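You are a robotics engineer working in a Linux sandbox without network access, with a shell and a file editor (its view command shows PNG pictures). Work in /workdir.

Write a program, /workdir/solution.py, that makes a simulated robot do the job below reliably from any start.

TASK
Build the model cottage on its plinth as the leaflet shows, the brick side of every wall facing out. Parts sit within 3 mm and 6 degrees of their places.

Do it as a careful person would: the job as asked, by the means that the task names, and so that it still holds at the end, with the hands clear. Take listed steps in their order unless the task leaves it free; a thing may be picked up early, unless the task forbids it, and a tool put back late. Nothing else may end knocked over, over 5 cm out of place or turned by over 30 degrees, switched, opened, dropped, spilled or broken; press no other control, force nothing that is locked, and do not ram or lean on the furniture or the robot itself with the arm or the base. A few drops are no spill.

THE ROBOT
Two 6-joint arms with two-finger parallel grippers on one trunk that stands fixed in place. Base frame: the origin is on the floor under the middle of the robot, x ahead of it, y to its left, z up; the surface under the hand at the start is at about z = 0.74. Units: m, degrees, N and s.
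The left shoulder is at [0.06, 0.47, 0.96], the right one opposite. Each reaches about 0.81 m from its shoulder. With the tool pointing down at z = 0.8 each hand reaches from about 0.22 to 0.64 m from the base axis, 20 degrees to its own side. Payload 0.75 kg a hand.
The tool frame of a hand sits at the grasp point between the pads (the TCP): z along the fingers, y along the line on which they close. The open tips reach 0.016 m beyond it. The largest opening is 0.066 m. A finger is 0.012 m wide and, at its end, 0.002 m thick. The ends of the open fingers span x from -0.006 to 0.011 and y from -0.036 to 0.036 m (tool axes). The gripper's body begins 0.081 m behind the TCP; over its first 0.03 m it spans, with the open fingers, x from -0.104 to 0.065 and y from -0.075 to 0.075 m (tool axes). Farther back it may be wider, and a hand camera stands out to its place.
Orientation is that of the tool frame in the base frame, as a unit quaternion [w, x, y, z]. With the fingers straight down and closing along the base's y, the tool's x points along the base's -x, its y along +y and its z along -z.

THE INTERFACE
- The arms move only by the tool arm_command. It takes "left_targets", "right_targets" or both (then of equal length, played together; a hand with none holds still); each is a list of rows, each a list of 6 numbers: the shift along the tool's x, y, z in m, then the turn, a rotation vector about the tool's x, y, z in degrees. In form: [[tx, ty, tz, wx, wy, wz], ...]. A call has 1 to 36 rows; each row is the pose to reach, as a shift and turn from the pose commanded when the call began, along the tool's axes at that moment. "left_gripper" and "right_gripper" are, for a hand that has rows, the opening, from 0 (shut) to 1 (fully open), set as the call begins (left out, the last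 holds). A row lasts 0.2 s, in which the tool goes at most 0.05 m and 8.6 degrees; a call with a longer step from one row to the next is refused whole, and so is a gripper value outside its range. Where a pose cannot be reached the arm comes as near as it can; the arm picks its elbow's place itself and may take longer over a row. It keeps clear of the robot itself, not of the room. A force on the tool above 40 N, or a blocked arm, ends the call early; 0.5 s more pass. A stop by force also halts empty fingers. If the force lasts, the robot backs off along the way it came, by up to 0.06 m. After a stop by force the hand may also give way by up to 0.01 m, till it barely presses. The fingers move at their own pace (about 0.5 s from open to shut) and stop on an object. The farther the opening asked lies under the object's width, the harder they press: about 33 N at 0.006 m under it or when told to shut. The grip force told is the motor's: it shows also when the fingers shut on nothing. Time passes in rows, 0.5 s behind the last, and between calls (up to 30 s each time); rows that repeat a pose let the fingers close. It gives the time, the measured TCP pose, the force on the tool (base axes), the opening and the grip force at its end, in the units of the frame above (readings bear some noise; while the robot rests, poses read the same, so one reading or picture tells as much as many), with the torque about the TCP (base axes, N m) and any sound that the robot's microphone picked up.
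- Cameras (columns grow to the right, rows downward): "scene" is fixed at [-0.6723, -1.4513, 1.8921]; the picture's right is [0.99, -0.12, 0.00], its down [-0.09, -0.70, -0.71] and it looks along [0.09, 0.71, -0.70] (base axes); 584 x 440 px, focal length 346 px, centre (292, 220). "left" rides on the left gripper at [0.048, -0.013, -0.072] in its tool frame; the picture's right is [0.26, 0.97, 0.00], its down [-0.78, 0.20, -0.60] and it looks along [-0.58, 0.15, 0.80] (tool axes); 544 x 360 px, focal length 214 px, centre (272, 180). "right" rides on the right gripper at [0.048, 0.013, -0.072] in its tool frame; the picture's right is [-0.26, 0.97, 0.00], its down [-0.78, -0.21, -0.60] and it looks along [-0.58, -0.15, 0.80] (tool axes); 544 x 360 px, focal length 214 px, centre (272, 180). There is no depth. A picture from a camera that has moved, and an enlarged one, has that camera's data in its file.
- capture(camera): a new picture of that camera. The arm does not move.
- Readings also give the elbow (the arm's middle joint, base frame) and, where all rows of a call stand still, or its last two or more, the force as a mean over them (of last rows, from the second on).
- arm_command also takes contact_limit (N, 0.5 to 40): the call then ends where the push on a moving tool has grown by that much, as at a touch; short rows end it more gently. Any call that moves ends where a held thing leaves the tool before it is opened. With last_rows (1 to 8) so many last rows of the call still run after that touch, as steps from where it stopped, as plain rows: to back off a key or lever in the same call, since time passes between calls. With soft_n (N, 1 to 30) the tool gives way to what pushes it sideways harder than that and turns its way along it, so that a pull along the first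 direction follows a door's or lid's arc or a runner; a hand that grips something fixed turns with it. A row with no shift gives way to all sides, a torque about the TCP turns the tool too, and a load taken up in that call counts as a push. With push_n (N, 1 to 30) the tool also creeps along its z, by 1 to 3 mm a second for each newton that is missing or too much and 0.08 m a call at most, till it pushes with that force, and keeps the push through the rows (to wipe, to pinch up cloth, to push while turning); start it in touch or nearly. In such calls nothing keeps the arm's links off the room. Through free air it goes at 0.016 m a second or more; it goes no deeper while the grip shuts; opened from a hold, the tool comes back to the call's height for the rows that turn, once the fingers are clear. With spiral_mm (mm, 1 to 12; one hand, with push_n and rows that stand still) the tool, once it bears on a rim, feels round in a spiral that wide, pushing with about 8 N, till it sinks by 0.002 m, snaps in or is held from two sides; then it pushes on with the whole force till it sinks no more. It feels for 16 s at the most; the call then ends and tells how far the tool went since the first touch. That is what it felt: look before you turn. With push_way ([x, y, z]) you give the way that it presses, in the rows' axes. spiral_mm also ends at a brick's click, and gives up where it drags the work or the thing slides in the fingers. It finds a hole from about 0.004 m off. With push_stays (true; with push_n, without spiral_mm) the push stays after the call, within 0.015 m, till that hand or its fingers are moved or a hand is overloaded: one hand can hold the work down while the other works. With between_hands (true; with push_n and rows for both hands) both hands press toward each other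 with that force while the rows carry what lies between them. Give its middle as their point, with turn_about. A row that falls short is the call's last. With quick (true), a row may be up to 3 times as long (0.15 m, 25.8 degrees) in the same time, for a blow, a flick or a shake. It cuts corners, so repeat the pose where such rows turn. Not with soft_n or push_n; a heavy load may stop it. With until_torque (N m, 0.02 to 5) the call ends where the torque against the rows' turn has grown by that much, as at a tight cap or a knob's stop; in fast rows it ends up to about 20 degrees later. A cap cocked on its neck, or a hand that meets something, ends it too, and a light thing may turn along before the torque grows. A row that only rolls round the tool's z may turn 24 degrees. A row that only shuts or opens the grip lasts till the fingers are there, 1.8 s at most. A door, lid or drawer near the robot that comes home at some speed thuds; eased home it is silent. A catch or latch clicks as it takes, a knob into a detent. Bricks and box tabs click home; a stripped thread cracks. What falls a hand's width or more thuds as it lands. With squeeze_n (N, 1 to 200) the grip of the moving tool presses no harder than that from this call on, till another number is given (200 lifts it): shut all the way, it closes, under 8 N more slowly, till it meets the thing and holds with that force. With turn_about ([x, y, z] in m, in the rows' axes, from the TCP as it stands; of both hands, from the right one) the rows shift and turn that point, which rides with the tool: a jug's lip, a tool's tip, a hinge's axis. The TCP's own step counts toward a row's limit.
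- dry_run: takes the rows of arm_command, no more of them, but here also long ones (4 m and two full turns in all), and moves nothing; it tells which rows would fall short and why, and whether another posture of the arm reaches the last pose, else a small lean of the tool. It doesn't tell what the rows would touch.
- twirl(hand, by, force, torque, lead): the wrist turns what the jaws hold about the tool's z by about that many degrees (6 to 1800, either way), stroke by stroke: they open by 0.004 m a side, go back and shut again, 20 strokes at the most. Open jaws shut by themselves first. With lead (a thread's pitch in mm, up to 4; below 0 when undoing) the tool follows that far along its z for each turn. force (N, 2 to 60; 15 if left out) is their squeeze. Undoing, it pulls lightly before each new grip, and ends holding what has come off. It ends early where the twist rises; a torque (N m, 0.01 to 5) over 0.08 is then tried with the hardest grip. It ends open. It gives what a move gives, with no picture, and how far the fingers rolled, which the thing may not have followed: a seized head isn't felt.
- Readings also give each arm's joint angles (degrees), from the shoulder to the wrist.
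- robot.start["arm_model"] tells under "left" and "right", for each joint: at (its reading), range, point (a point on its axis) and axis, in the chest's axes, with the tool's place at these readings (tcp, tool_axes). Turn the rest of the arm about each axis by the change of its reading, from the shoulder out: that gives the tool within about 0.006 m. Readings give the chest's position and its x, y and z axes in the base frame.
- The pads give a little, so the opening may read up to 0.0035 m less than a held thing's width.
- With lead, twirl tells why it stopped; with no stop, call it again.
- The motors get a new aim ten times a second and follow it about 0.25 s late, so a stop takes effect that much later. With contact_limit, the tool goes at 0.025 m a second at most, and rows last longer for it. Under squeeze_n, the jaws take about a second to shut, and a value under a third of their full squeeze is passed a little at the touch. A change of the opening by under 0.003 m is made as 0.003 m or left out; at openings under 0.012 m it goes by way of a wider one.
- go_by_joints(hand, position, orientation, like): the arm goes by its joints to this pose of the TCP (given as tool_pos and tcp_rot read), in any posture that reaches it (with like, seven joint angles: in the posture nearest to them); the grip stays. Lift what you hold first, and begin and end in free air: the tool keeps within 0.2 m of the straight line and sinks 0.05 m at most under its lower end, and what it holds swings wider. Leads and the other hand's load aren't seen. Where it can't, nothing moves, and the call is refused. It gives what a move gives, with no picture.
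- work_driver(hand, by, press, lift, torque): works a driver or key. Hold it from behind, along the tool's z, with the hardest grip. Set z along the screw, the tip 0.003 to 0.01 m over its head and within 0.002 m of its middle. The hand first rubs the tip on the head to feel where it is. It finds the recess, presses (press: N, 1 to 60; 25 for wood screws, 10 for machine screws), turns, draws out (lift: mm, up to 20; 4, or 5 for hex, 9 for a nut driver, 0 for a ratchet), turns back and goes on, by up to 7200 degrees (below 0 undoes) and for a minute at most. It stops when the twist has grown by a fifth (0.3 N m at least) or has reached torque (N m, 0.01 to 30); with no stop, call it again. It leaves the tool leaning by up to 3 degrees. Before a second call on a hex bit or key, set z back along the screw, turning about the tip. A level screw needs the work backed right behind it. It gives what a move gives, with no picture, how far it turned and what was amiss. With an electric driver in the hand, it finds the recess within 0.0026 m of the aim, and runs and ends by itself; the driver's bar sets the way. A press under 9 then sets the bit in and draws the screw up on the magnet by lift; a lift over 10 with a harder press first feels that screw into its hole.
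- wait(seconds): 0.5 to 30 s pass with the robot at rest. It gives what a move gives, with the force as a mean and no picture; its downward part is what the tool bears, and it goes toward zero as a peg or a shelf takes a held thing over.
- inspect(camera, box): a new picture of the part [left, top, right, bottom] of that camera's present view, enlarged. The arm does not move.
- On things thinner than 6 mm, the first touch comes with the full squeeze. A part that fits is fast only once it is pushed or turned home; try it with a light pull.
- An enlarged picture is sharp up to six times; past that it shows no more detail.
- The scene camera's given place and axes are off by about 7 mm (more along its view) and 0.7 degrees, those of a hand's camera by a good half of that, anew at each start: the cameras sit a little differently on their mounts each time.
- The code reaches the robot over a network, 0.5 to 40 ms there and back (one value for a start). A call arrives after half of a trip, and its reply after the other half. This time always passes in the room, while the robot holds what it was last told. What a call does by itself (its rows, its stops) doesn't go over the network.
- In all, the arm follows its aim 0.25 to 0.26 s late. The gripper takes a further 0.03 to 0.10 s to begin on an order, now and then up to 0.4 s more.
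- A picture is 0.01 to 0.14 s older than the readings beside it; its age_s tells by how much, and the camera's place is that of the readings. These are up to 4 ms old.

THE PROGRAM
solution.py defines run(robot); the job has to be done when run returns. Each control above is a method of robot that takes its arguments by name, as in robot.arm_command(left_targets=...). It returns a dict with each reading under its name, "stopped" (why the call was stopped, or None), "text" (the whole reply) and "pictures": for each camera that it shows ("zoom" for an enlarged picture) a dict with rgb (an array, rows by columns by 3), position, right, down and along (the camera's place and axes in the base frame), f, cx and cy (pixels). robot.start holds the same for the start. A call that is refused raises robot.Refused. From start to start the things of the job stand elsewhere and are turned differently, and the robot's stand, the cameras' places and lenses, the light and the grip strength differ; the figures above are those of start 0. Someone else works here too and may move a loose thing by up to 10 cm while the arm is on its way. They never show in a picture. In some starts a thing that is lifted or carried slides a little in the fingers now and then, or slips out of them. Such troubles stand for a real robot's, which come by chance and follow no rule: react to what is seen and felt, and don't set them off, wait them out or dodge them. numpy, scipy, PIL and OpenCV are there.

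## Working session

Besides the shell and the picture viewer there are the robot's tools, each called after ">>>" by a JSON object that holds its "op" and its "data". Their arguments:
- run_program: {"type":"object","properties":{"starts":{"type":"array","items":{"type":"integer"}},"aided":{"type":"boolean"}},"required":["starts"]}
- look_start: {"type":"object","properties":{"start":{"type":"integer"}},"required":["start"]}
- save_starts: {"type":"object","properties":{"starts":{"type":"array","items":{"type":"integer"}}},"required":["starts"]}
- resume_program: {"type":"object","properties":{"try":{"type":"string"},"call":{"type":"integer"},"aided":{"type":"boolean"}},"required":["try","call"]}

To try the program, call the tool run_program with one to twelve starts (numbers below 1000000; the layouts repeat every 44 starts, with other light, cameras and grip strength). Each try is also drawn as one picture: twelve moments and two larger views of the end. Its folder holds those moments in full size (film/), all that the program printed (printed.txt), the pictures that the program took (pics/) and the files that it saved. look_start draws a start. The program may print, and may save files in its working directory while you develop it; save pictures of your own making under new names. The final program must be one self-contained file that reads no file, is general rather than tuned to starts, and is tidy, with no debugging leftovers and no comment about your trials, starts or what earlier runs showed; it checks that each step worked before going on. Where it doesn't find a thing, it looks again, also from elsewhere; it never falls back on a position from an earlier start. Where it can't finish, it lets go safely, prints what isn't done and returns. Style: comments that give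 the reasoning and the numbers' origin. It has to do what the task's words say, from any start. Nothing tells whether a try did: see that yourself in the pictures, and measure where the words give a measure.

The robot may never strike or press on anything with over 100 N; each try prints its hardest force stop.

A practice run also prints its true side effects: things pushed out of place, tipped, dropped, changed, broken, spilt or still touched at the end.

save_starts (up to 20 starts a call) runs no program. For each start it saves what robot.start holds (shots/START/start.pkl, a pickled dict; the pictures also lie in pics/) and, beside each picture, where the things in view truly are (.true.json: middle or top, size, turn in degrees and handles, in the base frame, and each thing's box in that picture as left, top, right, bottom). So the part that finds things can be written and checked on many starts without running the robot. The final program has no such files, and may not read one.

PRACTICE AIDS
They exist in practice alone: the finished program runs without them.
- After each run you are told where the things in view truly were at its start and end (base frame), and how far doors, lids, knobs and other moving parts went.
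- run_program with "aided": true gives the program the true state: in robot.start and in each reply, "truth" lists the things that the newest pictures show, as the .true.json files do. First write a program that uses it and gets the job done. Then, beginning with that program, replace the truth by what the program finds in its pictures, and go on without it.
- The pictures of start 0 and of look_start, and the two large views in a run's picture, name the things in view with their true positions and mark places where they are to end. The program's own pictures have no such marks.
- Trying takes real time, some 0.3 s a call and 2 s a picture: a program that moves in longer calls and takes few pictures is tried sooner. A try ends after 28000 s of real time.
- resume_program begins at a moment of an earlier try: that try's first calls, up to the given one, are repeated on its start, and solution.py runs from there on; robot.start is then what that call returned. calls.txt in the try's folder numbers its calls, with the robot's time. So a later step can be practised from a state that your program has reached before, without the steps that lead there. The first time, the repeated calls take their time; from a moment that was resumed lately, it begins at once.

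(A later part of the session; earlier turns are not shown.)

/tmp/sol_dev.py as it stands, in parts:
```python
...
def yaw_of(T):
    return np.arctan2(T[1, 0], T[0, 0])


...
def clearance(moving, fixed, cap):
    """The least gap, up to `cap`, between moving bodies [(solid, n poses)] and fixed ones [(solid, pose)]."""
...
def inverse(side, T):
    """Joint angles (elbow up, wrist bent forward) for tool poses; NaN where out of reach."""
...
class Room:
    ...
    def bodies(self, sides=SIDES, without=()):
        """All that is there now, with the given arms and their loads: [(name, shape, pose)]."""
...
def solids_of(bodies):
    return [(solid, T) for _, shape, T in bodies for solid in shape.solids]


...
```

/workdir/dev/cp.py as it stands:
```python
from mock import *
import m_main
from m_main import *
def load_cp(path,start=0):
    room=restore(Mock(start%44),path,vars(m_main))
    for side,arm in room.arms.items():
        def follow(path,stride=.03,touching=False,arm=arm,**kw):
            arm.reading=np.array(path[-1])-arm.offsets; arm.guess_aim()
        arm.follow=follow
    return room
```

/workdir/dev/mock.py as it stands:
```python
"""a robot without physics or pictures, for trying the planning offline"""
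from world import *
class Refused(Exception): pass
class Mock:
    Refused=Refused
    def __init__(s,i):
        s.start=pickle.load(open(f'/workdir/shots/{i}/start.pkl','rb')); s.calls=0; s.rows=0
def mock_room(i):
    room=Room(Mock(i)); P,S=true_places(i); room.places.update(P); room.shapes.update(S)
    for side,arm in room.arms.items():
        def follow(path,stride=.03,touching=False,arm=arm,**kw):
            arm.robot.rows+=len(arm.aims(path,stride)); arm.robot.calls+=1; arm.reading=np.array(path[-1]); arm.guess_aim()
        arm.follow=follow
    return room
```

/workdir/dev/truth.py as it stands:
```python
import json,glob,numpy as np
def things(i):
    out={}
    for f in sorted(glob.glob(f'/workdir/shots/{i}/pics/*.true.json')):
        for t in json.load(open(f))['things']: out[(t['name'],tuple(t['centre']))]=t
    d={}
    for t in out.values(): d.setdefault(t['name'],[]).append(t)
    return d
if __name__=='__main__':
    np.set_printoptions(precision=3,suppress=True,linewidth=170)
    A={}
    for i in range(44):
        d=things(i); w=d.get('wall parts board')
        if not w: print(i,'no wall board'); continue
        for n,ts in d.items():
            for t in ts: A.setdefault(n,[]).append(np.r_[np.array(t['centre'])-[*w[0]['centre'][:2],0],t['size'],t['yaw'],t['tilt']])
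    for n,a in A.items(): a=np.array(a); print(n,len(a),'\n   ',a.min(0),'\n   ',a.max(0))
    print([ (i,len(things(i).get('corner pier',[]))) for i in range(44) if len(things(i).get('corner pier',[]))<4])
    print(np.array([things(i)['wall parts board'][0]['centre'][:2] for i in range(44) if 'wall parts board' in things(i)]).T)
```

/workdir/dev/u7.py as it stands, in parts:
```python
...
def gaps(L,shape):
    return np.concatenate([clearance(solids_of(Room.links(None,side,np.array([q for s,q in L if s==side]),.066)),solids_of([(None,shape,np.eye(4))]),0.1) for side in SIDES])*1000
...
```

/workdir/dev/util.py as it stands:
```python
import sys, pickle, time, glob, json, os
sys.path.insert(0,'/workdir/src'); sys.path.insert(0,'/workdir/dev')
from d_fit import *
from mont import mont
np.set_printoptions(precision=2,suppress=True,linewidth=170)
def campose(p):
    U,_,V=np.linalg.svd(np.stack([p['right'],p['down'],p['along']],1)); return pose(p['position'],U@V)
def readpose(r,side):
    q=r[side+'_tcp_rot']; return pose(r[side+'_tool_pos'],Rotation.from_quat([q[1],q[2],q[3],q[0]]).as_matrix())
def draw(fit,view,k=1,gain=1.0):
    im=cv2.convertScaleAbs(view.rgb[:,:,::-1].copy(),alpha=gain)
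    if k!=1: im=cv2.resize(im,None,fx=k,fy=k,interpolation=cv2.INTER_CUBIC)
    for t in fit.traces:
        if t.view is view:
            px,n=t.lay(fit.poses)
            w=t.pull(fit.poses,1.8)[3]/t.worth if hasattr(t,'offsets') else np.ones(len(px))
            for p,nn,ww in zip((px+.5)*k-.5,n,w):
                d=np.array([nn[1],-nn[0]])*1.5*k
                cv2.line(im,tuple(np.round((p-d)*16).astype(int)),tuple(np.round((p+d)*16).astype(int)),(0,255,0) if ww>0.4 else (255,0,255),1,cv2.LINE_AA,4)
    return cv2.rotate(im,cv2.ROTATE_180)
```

```bash
cd /workdir; cat src/k_survey.py | sed -n 95,231p
```

```text
        raise Trouble(f"the {board} is not found")


def find_again(room, base):
    """For a base that has been moved."""
    T = room.places[base]
    riders = {name: inv(T) @ room.places[name] for name in room.bases if room.bases[name] == base}
    if not find_base(room, base, T[:2, 3], yaw_of(T) + np.arange(-45, 46, 3) * DEG, riders):
        raise Trouble(f"the {base} is not where it was")


def find_leaflet(room):
    """The leaflet stands 0.2 m behind the middle of the kit, and leaves the hands little room there."""
    guesses = [room.places["outskirts"] @ upright(0.2, y, 0, -90 * DEG) for y in (0, -0.03, 0.03, -0.06, 0.06)]
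    trial = room.imagined()
    put(trial, "leaflet", guesses[0])
    views = gather(trial, apply(guesses[0], SHAPES["leaflet"].edges[::3, 0] + (0, -0.01, 0.01)), 3, surround(trial, "leaflet", 0.07))
    fit = recognise(trial, views, "leaflet", spread((0.5, 0.3, 2), (12, 8, 1)), BASES, guesses)
    if not fit:
        raise Trouble("the leaflet is not found")
    put(room, "leaflet", fit.poses["leaflet"])


def survey(room):
    """Finds what is not known yet of the arms' errors and the things that carry or bound the work."""
    if all(name in room.places for name in (*BASES, "leaflet")):
        return
    with keeping_high(room):
        if "plinth" not in room.places:
            calibrate_arms(room)
        for board in RACKS:
            if board not in room.places:
                find_board(room, board)
        if "leaflet" not in room.places:
            room.shapes["outskirts"] = OUTSKIRTS
            room.places["outskirts"] = pose(np.mean([room.places[board][:3, 3] for board in RACKS], 0))
            find_leaflet(room)


def free_sites(room, name):
    """The places on the plinth that are left for a part."""
    names, sites = next(step for step in STEPS if name in step[0])
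    return [site for site in sites if all(apart(site, room.built[n])[0] > MM for n in names if n in room.built)]


def seat_of(room, name, T, sites, limit):
    """The one of some sites that a part at pose T sits at, within a share of the 3 mm and 6 degrees
    that are allowed; or None."""
    part = part_of(name)
    for site in (site @ turn for site in sites for turn in part.turns):
        off = inv(room.places["plinth"] @ site) @ T
        distance = np.linalg.norm(apply(off, part.shape.middle) - part.shape.middle)
        angle = np.arccos(min(off[2, 2], 1)) if len(part.turns) > 4 else apart(np.eye(4), off)[1]
        if distance < limit * 3 * MM and angle < limit * 6 * DEG:
            return site
    return None


def judge(room, name, T, limit):
    """Counts a part at pose T as built if it sits at a site that is left for it; else as lying where it does."""
    base = room.bases.get(name)
    take_away(room, name)
    site = seat_of(room, name, T, free_sites(room, name), limit)
    note("judge", name, site is not None, min((change_to(room.places["plinth"] @ s @ t, T) / spread(1, 1) for s in free_sites(room, name) for t in part_of(name).turns), key=np.linalg.norm))  # DEV
    if site is None:
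        put(room, name, T, base)
    else:
        put(room, name, room.places["plinth"] @ site, "plinth")
        room.built[name] = site
    return site is not None


def find_lost(room):
    """Searches for every part whose place is not known: where it was last, then round each base."""
    for names, _ in STEPS:
        names = [name for name in names if name in room.lost]
        if not names:
            continue
        sites = free_sites(room, names[0])
        racks = [room.places[board] @ T for board in RACKS for name, T in RACKS[board].items() if kind_of(name) == kind_of(names[0])]
        racks = racks or [room.places["wall board"] @ site(x, y, 0, 26) for x, y in PIER_RACK]
        hints = racks + [room.places["plinth"] @ T for T in sites if room.lost[names[0]] is not None]
        # Piers that have fallen out of their rack lie up to 0.2 m from its middle.
        areas = [(T[:3, 3], 0.16) for T in map(room.lost.get, names) if T is not None] or [(np.mean(racks, 0)[:3, 3], 0.22)]
        with keeping_high(room):
            if not any(search(room, names, *area, hints) for area in areas + [(room.places[base][:3, 3], 0.25) for base in BASES]):
                raise Trouble(f"the {next(name for name in names if name in room.lost)} is not found")
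        for name in names:
            judge(room, name, room.places[name], 0.75)


def pose_in(room, fit, name, base):
    return room.places[base] @ inv(fit.poses[base]) @ fit.poses[name]


def look_closely(room, name, base, limit):
    """Judges a part, or gives it up as lost, by close pictures from three sides; tells whether it is built in."""
    views = gather(room, skin(room, name, count=60)[0], 3, surround(room, name, 0.025))
    fit = recognise(room, views, name, LOOSE_SLACK, dict.fromkeys([base] + neighbours(room, middle_of(room, name), [name])))
    if not fit:
        lose(room, name)
    return fit is not None and judge(room, name, pose_in(room, fit, name, base), limit)


def recheck(room, name, base, views):
    """Whether a part is still where it was. If the general views speak against that, close ones decide."""
    fit = measure(room, views, name, LOOSE_SLACK, [base])
    note_fit(room, fit, name)  # DEV
    (support, count), T = fit.support(name), pose_in(room, fit, name, base)
    if count < 40:      # hidden, and so out of harm's way
        return
    if support < SEEN or name in room.built and seat_of(room, name, T, [room.built[name]], 0.8) is None:
        look_closely(room, name, base, 0.9 if name in room.built else 0.75)
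    elif name not in room.built:
        judge(room, name, T, 0.75)


def review(room, bases):
    """Looks whether the parts on and round some bases are still where they were."""
    with keeping_high(room):
        for base in bases:
            names = [name for name in NAMES if name in room.places and base == room.bases.get(name, min(
                BASES, key=lambda b: np.linalg.norm(middle_of(room, b) - middle_of(room, name))))]
            views = gather(room, np.concatenate([skin(room, name, count=20)[0] for name in (base, *names)]), 4,
                           np.concatenate([surround(room, name) for name in (base, *names)]))
            fit = recognise(room, views, base, BASE_SLACK, [name for name in names if name in room.bases])
            if not fit:
                find_again(room, base)
                fit = measure(room, views, base, BASE_SLACK, [name for name in names if name in room.bases])
            adopt(room, fit, base)
            for view in views:
                view.tool, view.slack = fit.poses[view.frame], HAND_SLACK / 3
            # What is under a roof that sits right has been checked before, and cannot have got out.
            for name in names[::-1]:
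                covered = "roof" in room.built and name in room.built and NAMES.index(name) < NAMES.index("roof")
                if not covered and name not in room.doubtful:
                    recheck(room, name, base, views)
```

```bash
cd /workdir; python - <<'E'
import cv2,numpy as np
d='runs/032_start99/fits/'
a=cv2.imread(d+'090.jpg'); b=cv2.imread(d+'091.jpg'); c=cv2.imread(d+'095.jpg')
cv2.imwrite('/tmp/m.jpg',np.vstack([a[:,:1088],a[:,1088:],b,c]))
E
grep -h "hover roof" runs/029*/log.txt runs/032*/log.txt | cut -c12-70 | head -40; grep -c "hover roof" runs/029*/log.txt runs/032*/log.txt
```

```text
 hover roof lean [-0.7  -1.55  0.  ] [-0.17  1.15  0.3  -1.
 hover roof lean [-0.45 -0.56  0.  ] [ 0.16  0.13  0.08  0.
 hover roof lean [-0.12 -1.84  0.  ] [-1.35 -0.22  0.57  0.
 hover roof lean [ 0.2  -1.39  0.  ] [-0.6   0.35 -0.85 -0.
 hover roof lean [-0.96 -1.15  0.  ] [-0.88  1.06  0.14  0.
 hover roof lean [-0.03 -2.28  0.  ] [-0.39 -0.72 -0.8  -3.
 hover roof lean [-1.2  -1.46  0.  ] [-0.01  0.02  0.59  1.
 hover roof lean [ 0.5  -3.43  0.  ] [-0.69  0.5   0.34 -1.
 hover roof lean [ 0.15 -2.59  0.  ] [ 0.5  -0.25 -0.39  0.
 hover roof lean [-1.05 -1.17  0.  ] [-0.49  0.13 -0.25  0.
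 hover roof lean [-1.29 -3.25 -0.  ] [-0.9  -0.17  0.29  1.
 hover roof lean [-0.37 -3.21  0.  ] [-1.09  0.24  0.6   1.
 hover roof lean [-0.82 -0.09  0.  ] [-0.24 -0.07  0.03  1.
 hover roof lean [-0.93 -0.81  0.  ] [ 0.04 -0.36  0.76  1.
 hover roof lean [-0.62 -2.21  0.  ] [ 0.12  0.09  0.19 -0.
 hover roof lean [-0.16 -3.18  0.  ] [-0.31  0.43  0.23  1.
 hover roof lean [-0.83 -4.3  -0.  ] [0.05 0.3  0.36 1.94 1
 hover roof lean [-1.12 -6.08  0.  ] [-0.39 -0.53  0.04  2.
 hover roof lean [-0.45 -1.45  0.  ] [-0.58 -0.38  0.74  1.
 hover roof lean [-0.3  -2.21  0.  ] [ 0.03 -0.93 -0.37 -0.
 hover roof lean [-0.78  1.12 -0.  ] [-0.56 -0.06 -0.01 -0.
runs/029_start48/log.txt:2
runs/029_start50/log.txt:1
runs/029_start56/log.txt:0
runs/029_start62/log.txt:1
runs/029_start78/log.txt:1
runs/029_start83/log.txt:1
runs/029_start84/log.txt:1
runs/029_start85/log.txt:2
runs/032_start100/log.txt:1
runs/032_start102/log.txt:1
runs/032_start103/log.txt:1
runs/032_start108/log.txt:0
runs/032_start110/log.txt:1
runs/032_start96/log.txt:0
runs/032_start98/log.txt:2
runs/032_start99/log.txt:6
```

View /tmp/m.jpg

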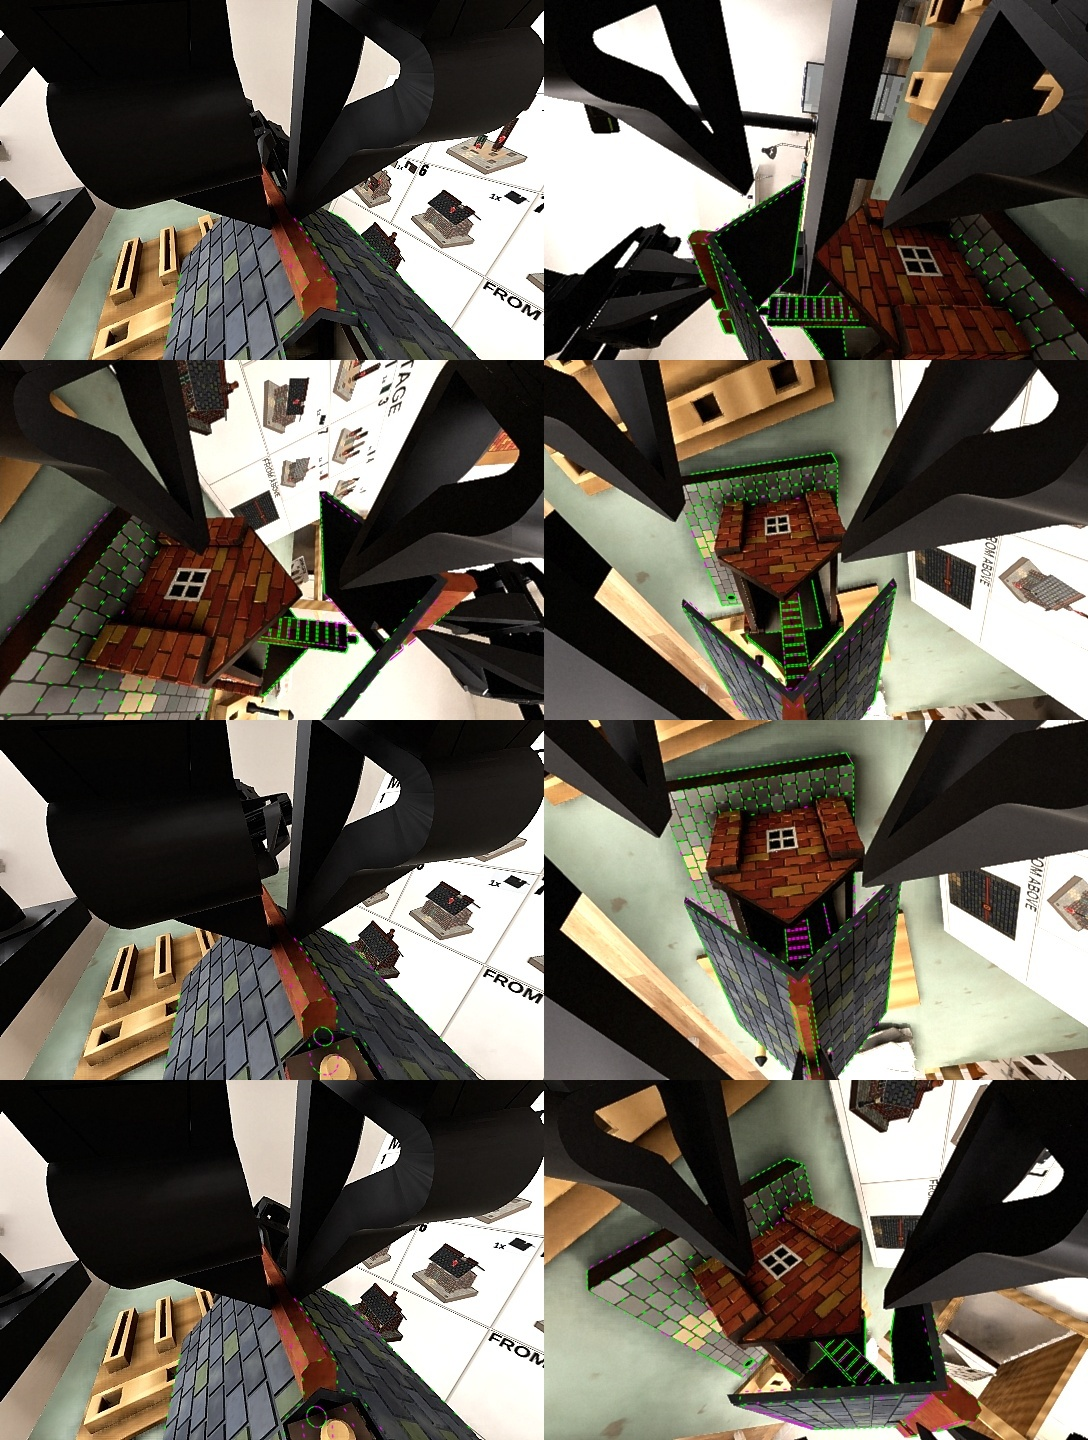

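```bash
cd /workdir; ls runs/032_start99/pics | wc -l; ls runs/032_start99/pics | tail -4; cat src/d_fit.py | sed -n 1,327p
```

```text
446
773_zoom.json
773_zoom.png
775_zoom.json
775_zoom.png
from b_shape import *  # DEV

# ----------------------------------------------------------------------------
# Fitting poses to the edges in pictures
# ----------------------------------------------------------------------------
HAND_SLACK = spread(0.4, 2)     # what calibration leaves of a hand's error
SEEN, SURE = 0.48, 0.58         # a right fit mostly has more support than these; one in a false hollow lies between


class View:
    """A picture, the frame (a key of the fit's poses) that its camera rides on, the pose of that
    frame as the arm told it, and the shape of the hand in it."""

    def __init__(self, picture, frame, tool, mount, hand):
        self.frame, self.tool, self.mount, self.hand = frame, tool, mount, hand
        self.slack = HAND_SLACK
        self.rgb = np.asarray(picture["rgb"])
        self.f = picture["f"]
        self.centre = np.array([picture["cx"], picture["cy"]]) - 0.5    # pixel middles count
        self.size = np.array(self.rgb.shape[1::-1])
        # Logarithms make contrasts independent of the light; the floor keeps grain in the dark down.
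        floor = 4 + 0.08 * float(self.rgb.mean())
        self.log = np.log(cv2.GaussianBlur(self.rgb.astype(np.float32), (0, 0), 0.7) + floor)

    def kept(self):
        """Gives the picture a frame of its own, so that the arm may move on."""
        self.frame = id(self)
        return self

    def camera(self, poses):
        return poses[self.frame] @ self.mount

    def project(self, camera, points):
        local = (points - camera[:3, 3]) @ camera[:3, :3]
        depth = np.maximum(local[..., 2], 1e-3)
        return local[..., :2] * (self.f / depth)[..., None] + self.centre, depth

    def inside(self, pixels, border=3):
        return ((pixels > border) & (pixels < self.size - 1 - border)).all(-1)

    def rays(self, step):
        """Sight lines of depth 1 through the middles of blocks of pixels (camera's axes)."""
        blocks = np.dstack(np.meshgrid(*(np.arange(n // step) for n in self.size)))
        return np.dstack([((blocks + 0.5) * step - 0.5 - self.centre) / self.f, np.ones(blocks.shape[:2])])

    def open(self):
        """Which pixels the hand leaves free."""
        rays = self.rays(4)
        free = unhidden(self.mount[:3, 3], apply(self.mount, rays.reshape(-1, 3)), [("hand", self.hand, np.eye(4))], 1.5 * MM)
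        return cv2.resize(free.reshape(rays.shape[:2]).astype(np.float32), tuple(self.size)) > 0.9

    def gradient(self, camera, points, normals):
        """How a point's picture moves along its normal when the point moves (px per m)."""
        local = (points - camera[:3, 3]) @ camera[:3, :3]
        slope = -(normals * local[:, :2]).sum(1) / local[:, 2]
        return (np.c_[normals, slope] * (self.f / local[:, 2])[:, None]) @ camera[:3, :3].T


def unhidden(eyes, points, bodies, grow, owner=None):
    """Which points none of the bodies [(name, shape, pose)] hides. They count as grown by so
    much, as their places are unsure; not so the one that the points lie on."""
    free = np.ones(len(points), bool)
    for name, shape, T in bodies if len(points) else ():
        back = inv(T)
        local_eyes, local = apply(back, eyes), apply(back, points)
        if shape.bounds.entry(local_eyes, local, max(grow, 0)).min() < 1 or shape.bounds.outside(local_eyes).min() < 0.01:
            for solid in shape.solids:
                free &= solid.entry(local_eyes, local, -0.4 * MM if name == owner else grow) == 1
    return free


def edge_points(shape, eye, sharpness):
    """The edge points that face an eye (shape's axes): place, way, marked side, tone; and their worth,
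    which is less along a foreshortened edge. Fine edges count where a millimetre on their face covers
    enough of the picture (`sharpness`: focal length). Any first few of the points are a fair sample."""
    E = shape.edges
    distance = np.linalg.norm(eye - E[:, 0], axis=1)
    sight = (eye - E[:, 0]) / distance[:, None]
    facing = np.maximum((sight * E[:, 4]).sum(1), (sight * E[:, 5]).sum(1))
    flat = (E[:, 4] == E[:, 5]).all(1)
    across = np.abs((cross(sight, E[:, 1]) * E[:, 2]).sum(1))
    keep = facing > np.where(flat, 0.15, 0.0)      # a pattern seen at under 9 degrees is a blur
    keep &= ~shape.fine | (sharpness * across * MM / distance > 0.5)
    keep &= ~shape.fine | (E[:, 3] != BRICKIER).any(1) | (across > 0.45)     # aslant, bricks hide their joints
    found, kept, fine = [E[:, :4]], [keep], [shape.fine]
    for z, radius, slope in shape.rounds:      # the outline of bodies turned about z
        c = (radius + slope * (eye[2] - z)) / max(np.hypot(eye[0], eye[1]), 1e-6)
        for sign in (-1, 1):
            angle = np.arctan2(eye[1], eye[0]) + sign * np.arccos(np.clip(c, -1, 1))
            out = np.c_[np.cos(angle), np.sin(angle), 0 * angle]
            found.append(np.stack([out * radius[:, None] + z[:, None] * EZ, unit(out * slope + EZ), -out, 0 * out], 1))
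            kept, fine = kept + [np.abs(c) < 0.95], fine + [np.zeros(len(c), bool)]
    E, keep, fine = map(np.concatenate, (found, kept, fine))
    worth = np.maximum(np.linalg.norm(cross(unit(eye - E[:, 0]), E[:, 1]), axis=1), 0.3) * np.where(fine, 0.7, 1)
    order = np.argsort(np.arange(len(E)) * GOLDEN % 1 * (1 + fine))
    return E[order[keep[order]]], worth[order[keep[order]]]


class Trace:
    """The edge points of one thing in one view, and the contrast across each of them."""

    def __init__(self, view, name, bodies, poses, most, fine):
        self.view, self.name = view, name
        camera, T = view.camera(poses), poses[name]
        E, worth = edge_points(bodies[name], apply(inv(T), camera[:3, 3]), view.f * fine)
        points = apply(T, E[:, 0])
        chosen = np.flatnonzero(view.inside(view.project(camera, points)[0]))[:3 * most]
        about = [(n, shape, poses[n]) for n, shape in {**bodies, view.frame: view.hand}.items() if shape]
        chosen = chosen[unhidden(camera[:3, 3], points[chosen], about, 1.2 * MM, name)][:most]
        self.E, self.worth = E[chosen], worth[chosen]

    def lay(self, poses):
        """Pixels of the points, and the unit normals there toward the marked side."""
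        view, T = self.view, poses[self.name]
        camera = view.camera(poses)
        pixels, ahead, aside = (view.project(camera, apply(T, self.E[:, 0] + d))[0]
                                for d in (0, self.E[:, 1] * 1e-4, self.E[:, 2] * 1e-4))
        normals = unit(ahead - pixels)[:, ::-1] * [1, -1]
        return pixels, normals * np.where((normals * (aside - pixels)).sum(1) < 0, -1, 1)[:, None]

    def measure(self, poses, reach):
        """Reads the contrast along every normal, `reach` pixels each way, and finds its peaks."""
        self.pixels, self.normals = self.lay(poses)
        steps = np.arange(-reach - 2, reach + 3)
        line = self.pixels[:, None] + steps[:, None] * self.normals[:, None]
        along = (self.normals[:, ::-1] * [1, -1])[:, None]
        profile = sum(cv2.remap(self.view.log, (line + k * along).astype(np.float32), None, cv2.INTER_LINEAR,
                                borderMode=cv2.BORDER_REPLICATE) for k in (-1.5, 0, 1.5)) / 3
        change = profile[:, 2:] - profile[:, :-2]
        tone = self.E[:, 3]
        known = tone.any(1)[:, None]
        contrast = np.where(known, np.einsum("nsc,nc->ns", change, tone), 0.7 * np.linalg.norm(change, axis=2))
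        before, here, after = contrast[:, :-2], contrast[:, 1:-1], contrast[:, 2:]
        peak = (here >= before) & (here > after) & (here > 0.025)
        self.offsets = steps[2:-2] + np.where(peak, 0.5 * (before - after), 0) / np.where(
            peak, before + after - 2 * here, -1)
        # Strength saturates, so that a faint edge in the shade counts nearly like one in the sun;
        # a ripple beside a much stronger edge counts less.
        strongest = cv2.dilate(np.abs(here).astype(np.float32), np.ones((1, 7), np.uint8))
        self.strength = np.where(peak, here / (np.abs(here) + 0.06 + 0.25 * strongest) / 0.8, 0) * self.worth[:, None]

    def best_edges(self, moved, width):
        """For points that have moved so far along their normals (one row of them each): the way
        to the best edge within about `width` pixels, and its weight."""
        gaps = self.offsets[:, None] - moved[:, :, None]
        votes = self.strength[:, None] / (1 + (gaps / width) ** 2) ** 2
        best = votes.argmax(2)[:, :, None]
        return [np.take_along_axis(w, best, 2)[:, :, 0] for w in (gaps, votes)]

    def pull(self, poses, width):
        """The points, their pixels per metre, the ways to their edges and the weights of these."""
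        view = self.view
        camera = view.camera(poses)
        points = apply(poses[self.name], self.E[:, 0])
        moved = ((view.project(camera, points)[0] - self.pixels) * self.normals).sum(1)
        gap, weight = self.best_edges(moved[:, None], width)
        return points, view.gradient(camera, points, self.normals), gap[:, 0], weight[:, 0]


def skew(v):
    return np.array([[0, -v[2], v[1]], [v[2], 0, -v[0]], [-v[1], v[0], 0]])


def variance(gradient, width):
    """Neighbouring points err alike, so each counts as good to a pixel and 0.25 mm only."""
    return max(1.0, width / 2) ** 2 + (gradient ** 2).sum(1) * (0.25 * MM) ** 2


class Prior(typing.NamedTuple):
    """What is known beforehand: a frame's `pivot` (a pose in it) has about the pose `mean` in the
    `parent` frame, or in the base frame; `slack` gives six deviations along the pivot's axes."""
    mean: np.ndarray
    slack: np.ndarray
    parent: object = None
    pivot: np.ndarray = np.eye(4)


class Fit:
    """Gauss-Newton fit of the poses of hands and things to pictures and to priors (name -> Prior).
    A frame without a prior stays where it is. bodies: name -> shape."""

    def __init__(self, views, poses, priors, bodies, traced, most=250):
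        self.views, self.poses, self.priors, self.bodies = views, dict(poses), priors, bodies
        self.traced, self.most = traced, most
        self.slot = {name: slice(6 * i, 6 * i + 6) for i, name in enumerate(priors)}
        self.traces, self.cov = [], None

    def branch(self):
        twin = copy.copy(self)
        twin.poses, twin.traces = dict(self.poses), [copy.copy(trace) for trace in self.traces]
        return twin

    def trace(self, fine):
        traces = (Trace(v, n, self.bodies, self.poses, self.most, fine) for v in self.views for n in self.traced)
        self.traces = [t for t in traces if len(t.E) >= 4]
        return self

    def lever(self, name, point):
        """The change at a point that rides on a frame, for a change of all the poses."""
        J = np.zeros((6, 6 * len(self.slot)))
        if name in self.slot:
            J[:, self.slot[name]] = np.eye(6)
            J[3:, self.slot[name]][:, :3] = -skew(point - self.poses[name][:3, 3])
        return J

    def prior_terms(self):
        """The priors as equations J change = r, in standard deviations."""
        is_at = np.array([self.poses[name] @ prior.pivot for name, prior in self.priors.items()])
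        due = np.array([self.poses.get(prior.parent, np.eye(4)) @ prior.mean for prior in self.priors.values()])
        J = np.array([self.lever(name, T[:3, 3]) - self.lever(prior.parent, T[:3, 3])
                      for (name, prior), T in zip(self.priors.items(), is_at)])
        W = np.zeros((len(J), 6, 6))
        W[:, :3, :3] = W[:, 3:, 3:] = np.swapaxes(due[:, :3, :3], 1, 2)
        W /= np.array([prior.slack for prior in self.priors.values()])[:, :, None]
        return np.concatenate(W @ J), (W @ change_to(is_at, due)[:, :, None]).ravel()

    def jacobian(self, trace, points, gradient):
        J = np.zeros((len(points), 6 * len(self.slot)))
        for frame, sign in ((trace.name, 1), (trace.view.frame, -1)):
            if frame in self.slot:
                J[:, self.slot[frame]] += sign * np.c_[cross(points - self.poses[frame][:3, 3], gradient), gradient]
        return J

    def move(self, change):
        for name, slot in self.slot.items():
            self.poses[name] = nudged(self.poses[name], change[slot])
        return self

    def settle(self, *widths):
        for width in widths:
            for trace in self.traces:
                trace.measure(self.poses, int(2 * width + 3))
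            for _ in range(3):
                J, r = self.prior_terms()
                H, g = J.T @ J, J.T @ r
                for trace in self.traces:
                    points, gradient, gap, weight = trace.pull(self.poses, width)
                    J, weight = self.jacobian(trace, points, gradient), weight / variance(gradient, width)
                    H, g = H + J.T @ (J * weight[:, None]), g + J.T @ (weight * gap)
                self.cov = np.linalg.inv(H)
                self.move(self.cov @ g)
        return self

    def leaps(self, share, scale, starts=150, count=3):
        """The best few unlike changes found by settling from many starts at once, on contrasts that are read
        but once. Each start draws a `share` of the frames anew; so do its heirs, if it has done well."""
        if not self.traces:
            return [np.zeros(6 * len(self.slot))]
        P, r = self.prior_terms()

        def redrawn(changes, share):
            anew = np.repeat(RANDOM.random((starts, len(self.slot))) < share, 6, 1) * (np.arange(starts) > 0)[:, None]
            draws = RANDOM.normal(size=changes.shape) * RANDOM.uniform(0.3, scale, (starts, 1))
            return np.linalg.solve(P, np.where(anew, draws + r, changes @ P.T).T).T

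        changes, terms = redrawn(np.zeros((starts, len(r))), share), []
        for trace in self.traces:
            points = apply(self.poses[trace.name], trace.E[:, 0])
            gradient = trace.view.gradient(trace.view.camera(self.poses), points, trace.lay(self.poses)[1])
            J = self.jacobian(trace, points, gradient)
            reach = int(min(60, np.percentile(np.abs(J @ changes.T), 98) + 5))
            trace.measure(self.poses, reach)
            steps, used = np.arange(-reach - 5, reach + 6), np.flatnonzero(J.any(0))
            tables = {width: trace.best_edges(steps + np.zeros((len(J), 1)), width) for width in (5, 2)}
            terms.append((J[:, used], used, gradient, steps, tables))
        results = []
        for _ in range(2):
            for width in (5, 5, 5, 2, 2, 2):
                misses = r - changes @ P.T
                H, g, score = P.T @ P + np.zeros((starts, 1, 1)), misses @ P, -0.5 * (misses ** 2).sum(1)
                for J, used, gradient, steps, tables in terms:
                    moved = changes[:, used] @ J.T
                    at = np.arange(len(J)), np.clip(np.rint(moved).astype(int) - steps[0], 0, len(steps) - 1)
                    gaps, votes = (table[at] for table in tables[width])
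                    weight = votes / variance(gradient, width)
                    H[:, used[:, None], used] += (weight @ (J[:, :, None] * J[:, None]).reshape(len(J), -1)).reshape(starts, len(used), -1)
                    g[:, used] += (weight * (gaps + steps[at[1]] - moved)) @ J
                    score += votes.sum(1)
                changes = changes + np.linalg.solve(H, g[:, :, None])[:, :, 0]
            results.append((changes, score))
            changes = redrawn(changes[np.argsort(-score)[np.arange(starts) % 10]], 0.4)
        changes, score = map(np.concatenate, zip(*results))
        shifts, chosen = [changes[:, used] @ J.T for J, used, *_ in terms], []
        for i in np.argsort(-score)[:starts]:
            if len(chosen) < count and all(max(np.abs(s[i] - s[k]).mean() for s in shifts) > 2.5 for k in chosen):
                chosen.append(i)
        return changes[chosen]

    def hunt(self, patience=7):
        """Parallel edges make false hollows, so this leaps from hollow to hollow while it finds a better
        one, and farther and farther while some view speaks against the first traced thing."""
        best, merit = self, -np.inf
        for k in range(patience):
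            start = best.branch().trace(fine=False)
            fit = max((start.branch().move(change).settle(3).trace(fine=True).settle(2.5, 1.5)
                       for change in start.leaps(0.5 if k else 1, 1.6 + 0.2 * k)), key=Fit.merit)
            gain = fit.merit() - merit
            best, merit = (fit, fit.merit()) if gain > 0 else (best, merit)
            if gain < 0.005 and (best.weakest(self.traced[0]) > SURE or best.support(self.traced[0])[0] < 0.8 * SEEN):
                break
        return best

    def weakest(self, name):
        """A thing's least support in the views that show a fair part of it."""
        return min([s for s, n in (self.support(name, view.frame) for view in self.views) if n >= 25], default=1)

    def votes(self, name=None, frame=None):
        """What the edge points (of one thing, in one view) are worth, what they have found, and their number."""
        traces = [t for t in self.traces if name in (None, t.name) and frame in (None, t.view.frame)]
        return (sum(t.worth.sum() for t in traces), sum(t.pull(self.poses, 1.8)[3].sum() for t in traces),
                sum(len(t.E) for t in traces))

    def merit(self):
        """The support of all things, less what the fit costs against the priors."""
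        worth, found, _ = self.votes()
        return (found - 0.5 * (self.prior_terms()[1] ** 2).sum()) / (worth + 10)

    def support(self, name, frame=None):
        """The share of a thing's edge points that lie on an edge, and how many are in sight."""
        worth, found, count = self.votes(name, frame)
        return found / max(worth, 1), count

    def doubt(self, name, other, point):
        """The largest standard deviation of one thing's place against another's, at a point."""
        J = (self.lever(name, point) - self.lever(other, point))[3:]
        return np.sqrt(np.linalg.eigvalsh(J @ self.cov @ J.T).max())
```

```bash
cd /workdir/runs; for d in 032_start96 032_start102 032_start103; do echo == $d; grep -B7 "has left" $d/log.txt | grep -v doubt | tail -6| cut -c1-190; grep -A40 "has left" $d/log.txt | grep "likeliest\|plan" | head -4 | cut -c1-200; done; cat ../dev/world.py | head -50
```

```text
== 032_start96
[2133  359]   fit46 weathered wall [('l', 0.7, 68)] {'wall bo': 0.57} moved [ 0.05 -0.08 -0.1  -0.68  0.05  0.26]
[2136  359] close weathered wall [ 0.32  0.16  0.13  0.41  1.03 -1.47] [ 0.6 -0.5  2.2]
[2141  359] lifted weathered wall 0.0048 [-0.7  0.  -2.7]
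[2141  359] checkpoint 366 holding weathered wall
[2158  360] REPLY 368 ['stopped in row 11 (left hand): the held thing left the tool; the commanded pose is now the measured one']
[2158  360] TROUBLE the weathered wall has left the left hand
[2420  410]   likeliest weathered wall [0.6  0.02 0.74] 1240 ['0.73/851', '0.77/190', '0.77/158', '0.59/477']
[2471  417]   likeliest weathered wall [0.6  0.02 0.74] 750 ['0.73/480', '0.71/125', '0.71/106', '0.58/258']
== 032_start102
[1922  372]   fit35 first gable [('l', 0.7, 77)] {'second ': 0.65, 'weather': 0.72, 'wall bo': 0.61} moved [ 0.45 -0.04 -0.31 -0.7   0.08  0.6 ]
[1925  372] close first gable [ 0.12 -0.09  0.02  0.98 -0.03 -0.14] [ 0.2 -0.3  2.3]
[1932  372] lifted first gable 0.0048 [-0.1 -0.5 -3.6]
[1932  372] checkpoint 278 holding first gable
[1934  372] REPLY 279 ['stopped in row 6 (left hand): the held thing left the tool; the commanded pose is now the measured one']
[1934  372] TROUBLE the first gable has left the left hand
[2154  416]   likeliest first gable [0.44 0.38 0.83] 769 ['0.75/236', '0.73/90', '0.45/110', '0.41/93']
[2201  423]   likeliest first gable [0.44 0.38 0.83] 390 ['0.75/135', '0.76/44', '0.48/58', '0.50/23']
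[2283  441]   likeliest first gable [0.44 0.38 0.83] 764 ['0.76/239', '0.72/55', '0.47/75', '0.45/70']
[2284  441] plan second gable [('left', array([  0.,   0., 104.]), array([-0.5 ,  0.  , -0.87]))]
== 032_start103
[2874  513] plan roof [('right', array([-8.,  0., 68.]), array([-0.26,  0.  , -0.97]))]
[2881  513]   fit79 roof [('r', 0.64, 128)] {'roof bo': 0.79} moved [ 0.13  0.33  0.32  0.11 -0.17  0.65]
[2884  513] close roof [-0.09  0.26  0.04 -2.27  0.81 -2.18] [-1.1 -0.5  0.7]
[2887  513] close roof [-0.29  0.37 -0.09 -0.44 -1.29 -1.95] [1.8 1.2 0.9]
[2890  513] REPLY 496 ['stopped in row 6 (right hand): the held thing left the tool; the commanded pose is now the measured one']
[2890  513] TROUBLE the roof has left the right hand
[3143  585]   likeliest roof [ 0.47 -0.24  0.75] 1397 ['0.71/2887', '0.67/2825']
[3179  589]   likeliest roof [ 0.47 -0.23  0.75] 715 ['0.71/1326', '0.68/1293']
[3196  594]   likeliest roof [ 0.47 -0.23  0.75] 1385 ['0.72/2805', '0.67/2700']
[3197  595] plan roof [('right', array([-45.,   0.,  68.]), array([-0.5 ,  0.  , -0.87]))]
"""true poses of the things from the saved starts (development only)"""
from util import *
from h_room import *
import truth
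NAMES={'cottage plinth':'plinth','doorway wall':'doorway wall','weathered wall':'weathered wall','model door':'door','chimney stack':'stack','model lamp post':'lamp post','slate roof':'roof','chimney pot':'pot','wall parts board':'wall board','roof parts board':'roof board','corner pier':'pier','gable wall':'gable'}
def true_pose(kind,t):
    R=rot(EZ*t['yaw']*DEG); sh=SHAPES[kind]
    if t['tilt']>3: R=R@rot(EY*t['tilt']*DEG)
    return pose(np.array(t['centre'])-R@sh.middle,R)
def true_places(i):
    P={};S={}
    for n,ts in truth.things(i%44).items():
        if n not in NAMES: continue
        k=NAMES[n]
        for j,t in enumerate(sorted(ts,key=lambda t:t['centre'][0])):
            name=k if k not in('pier','gable') else f'pier {j+1}' if k=='pier' else ('first gable','second gable')[j]
            P[name]=true_pose(k,t); S[name]=SHAPES[k]
    for n,xy,z in (('pot',(.099,-.013),.008),('lamp post',(-.021,-.085),.026)):
        if n not in P: P[n]=P['roof board']@pose([*xy,z]); S[n]=SHAPES[n]
    m=(P['wall board'][:3,3]+P['roof board'][:3,3])/2
    m[2]=TABLE; P['outskirts']=pose(m); S['outskirts']=OUTSKIRTS; P['leaflet']=pose(m)@upright(.198,0,0,-90*DEG); S['leaflet']=SHAPES['leaflet']
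    return P,S
def wire(o,bodies,gain=.7,col=(0,255,0)):
    V=View(o,'c',np.eye(4),np.eye(4),None); im=(255*(o['rgb'][:,:,::-1]/255.)**gain).astype(np.uint8).copy()
    for n,sh,T in bodies:
        for s in sh.solids:
            on=np.abs(s.corners@s.planes[:,:3].T+s.planes[:,3])<1e-6; px,d=V.project(o['cam'],apply(T,s.corners))
            for a,b in zip(*np.nonzero(np.triu(on@on.T.astype(int)>=2,1))):
                if min(d[a],d[b])>.02: cv2.line(im,tuple((px[a]*16).astype(int)),tuple((px[b]*16).astype(int)),col,1,cv2.LINE_AA,4)
    return cv2.rotate(im,cv2.ROTATE_180)
```

View /workdir/runs/032_start96/film.png

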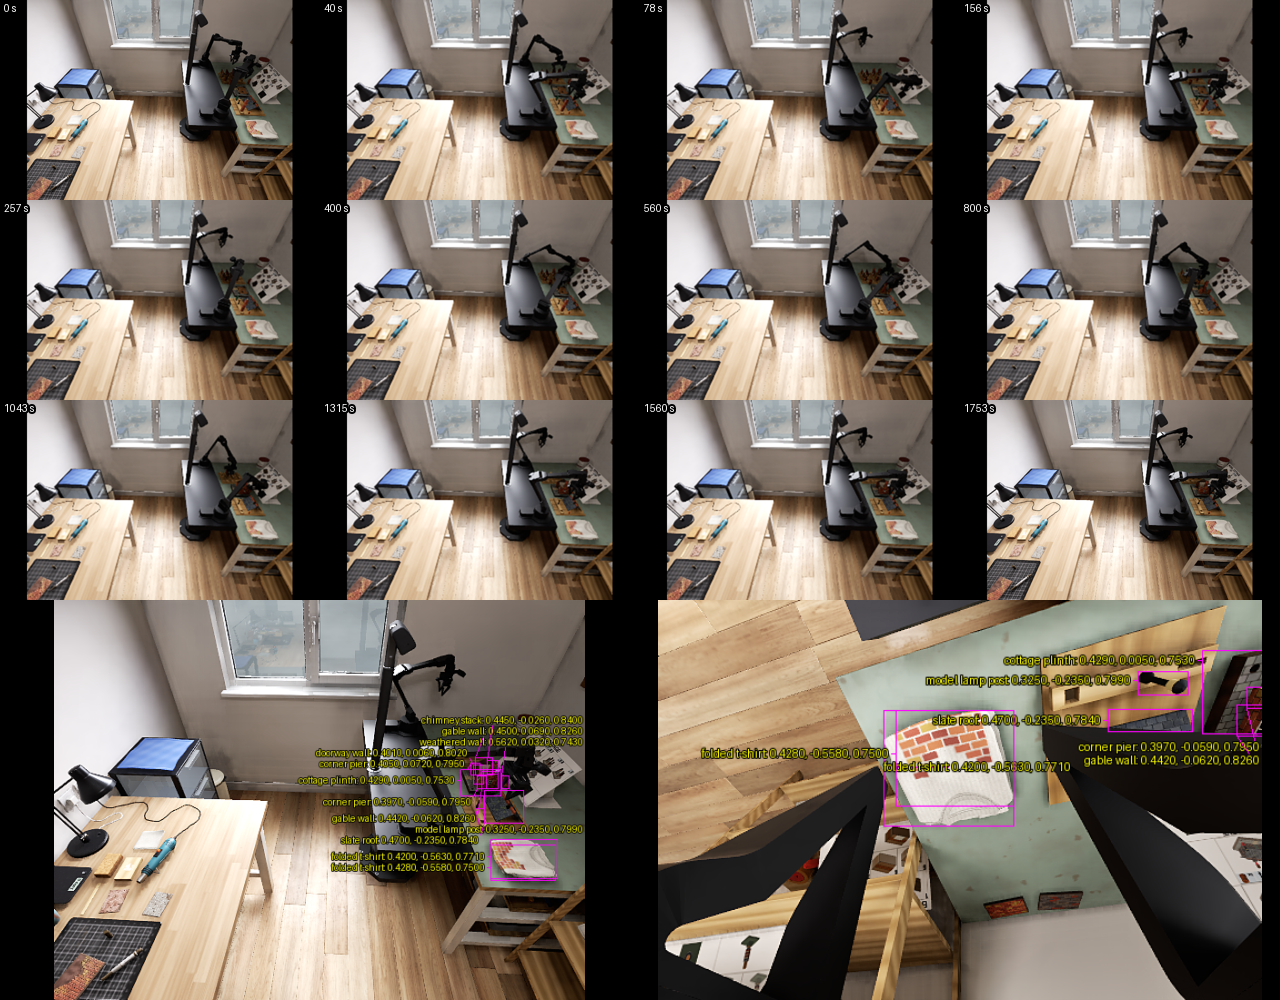

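```bash
cd /workdir/runs; grep -h "left the tool" 0*/moves.txt | cut -c1-130; sed -n 362,369p 032_start96/calls.txt; echo; sed -n 274,280p 032_start102/calls.txt; echo; sed -n 493,497p 032_start103/calls.txt; echo;  sed -n 570,576p 029_start85/calls.txt; cd ../dev; cat > u6.py <<'E'
from cp import *
room=load_cp(f'/workdir/runs/032_start96/cp/368.pkl',96)
a=room.arms['left']; T=room.lost['weathered wall']; print(T,a.q/DEG)
for b in room.bodies(['right']):
    g=room.gaps('left',inverse('left',a.tool)[None],[b],cap=0.04)[0]; 
    gl=clearance(solids_of([(None,room.shapes['weathered wall'],T[None])]),solids_of([b]),0.06)[0]
    if min(g,gl)<0.04: print(b[0],round(g*1000,1),round(gl*1000,1))
print({k:(v[:3,3]*1000,yaw_of(v)/DEG) for k,v in room.places.items() if k in('leaflet','plinth','wall board','roof board')})
E
OMP_NUM_THREADS=1 python u6.py
```

```text
[ 303] l 2 T [-0.01 -0.18  0.09  0.57 -0.22  0.36] [-0.6  0.  -0.8] 0.0 stopped in row 9 (left hand): the held thing left the tool
[1824] r 2 T [  0.08  -0.1    0.25   0.92   0.25 -19.43] [ 1.9 -0.7 -0.2] 0.0 stopped in row 7 (right hand): the held thing left t
[3199] r 2 - [   3.74    0.63   -3.6    -2.74 -202.41  -31.06] [-0.5 -1.   0.1] 0.0 stopped in row 6 (right hand): the held thing 
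[1934] l 2 - [  0.41  -0.38  96.83  14.92 242.85 -24.12] [ 0.8 -0.5 -2.6] 0.0 stopped in row 6 (left hand): the held thing left th
[2890] r 2 T [ -0.06  -0.1    0.05  -0.4   -0.37 -21.67] [ 1.9  1.6 -0.1] 0.0 stopped in row 6 (right hand): the held thing left t
[2158] l 2 - [-0.29 -0.05 -0.    0.16 -1.67  0.47] [ 1.  -1.4  0.3] 0.0 stopped in row 11 (left hand): the held thing left the too
362 1038.9 s inspect
363 1040.3 s arm_command
364 1042.1 s arm_command
365 1043.2 s arm_command
366 1046.0 s arm_command
367 1054.0 s arm_command
368 1057.2 s arm_command
369 1062.0 s arm_command

274 906.5 s inspect
275 908.4 s arm_command
276 910.2 s arm_command
277 911.4 s arm_command
278 914.8 s arm_command
279 916.3 s arm_command
280 921.6 s arm_command

493 1423.5 s arm_command
494 1426.2 s arm_command
495 1427.3 s arm_command
496 1430.2 s arm_command
497 1434.7 s arm_command

570 1706.1 s arm_command
571 1708.0 s arm_command
572 1709.2 s arm_command
573 1712.5 s arm_command
574 1718.2 s arm_command
575 1720.7 s arm_command
576 1721.7 s arm_command
[[ 0.06 -1.   -0.    0.49]
 [ 1.    0.06  0.01 -0.  ]
 [-0.   -0.    1.    0.86]
 [ 0.    0.    0.    1.  ]] [ -40.68   55.15   31.59  -24.53   75.18 -124.6 ]
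stack 29.1 31.8
pier 4 40.0 18.7
pier 3 40.0 18.2
first gable 40.0 5.5
second gable 40.0 4.7
right 40.0 23.4
{'plinth': (array([429.93,   2.39, 766.  ]), -93.52186144587499), 'wall board': (array([412.33, 284.89, 740.  ]), -89.90384822730128), 'roof board': (array([ 411.33, -257.5 ,  740.  ]), -89.79968255117029), 'leaflet': (array([610.42,  13.26, 741.61]), -89.90871652490962)}
```

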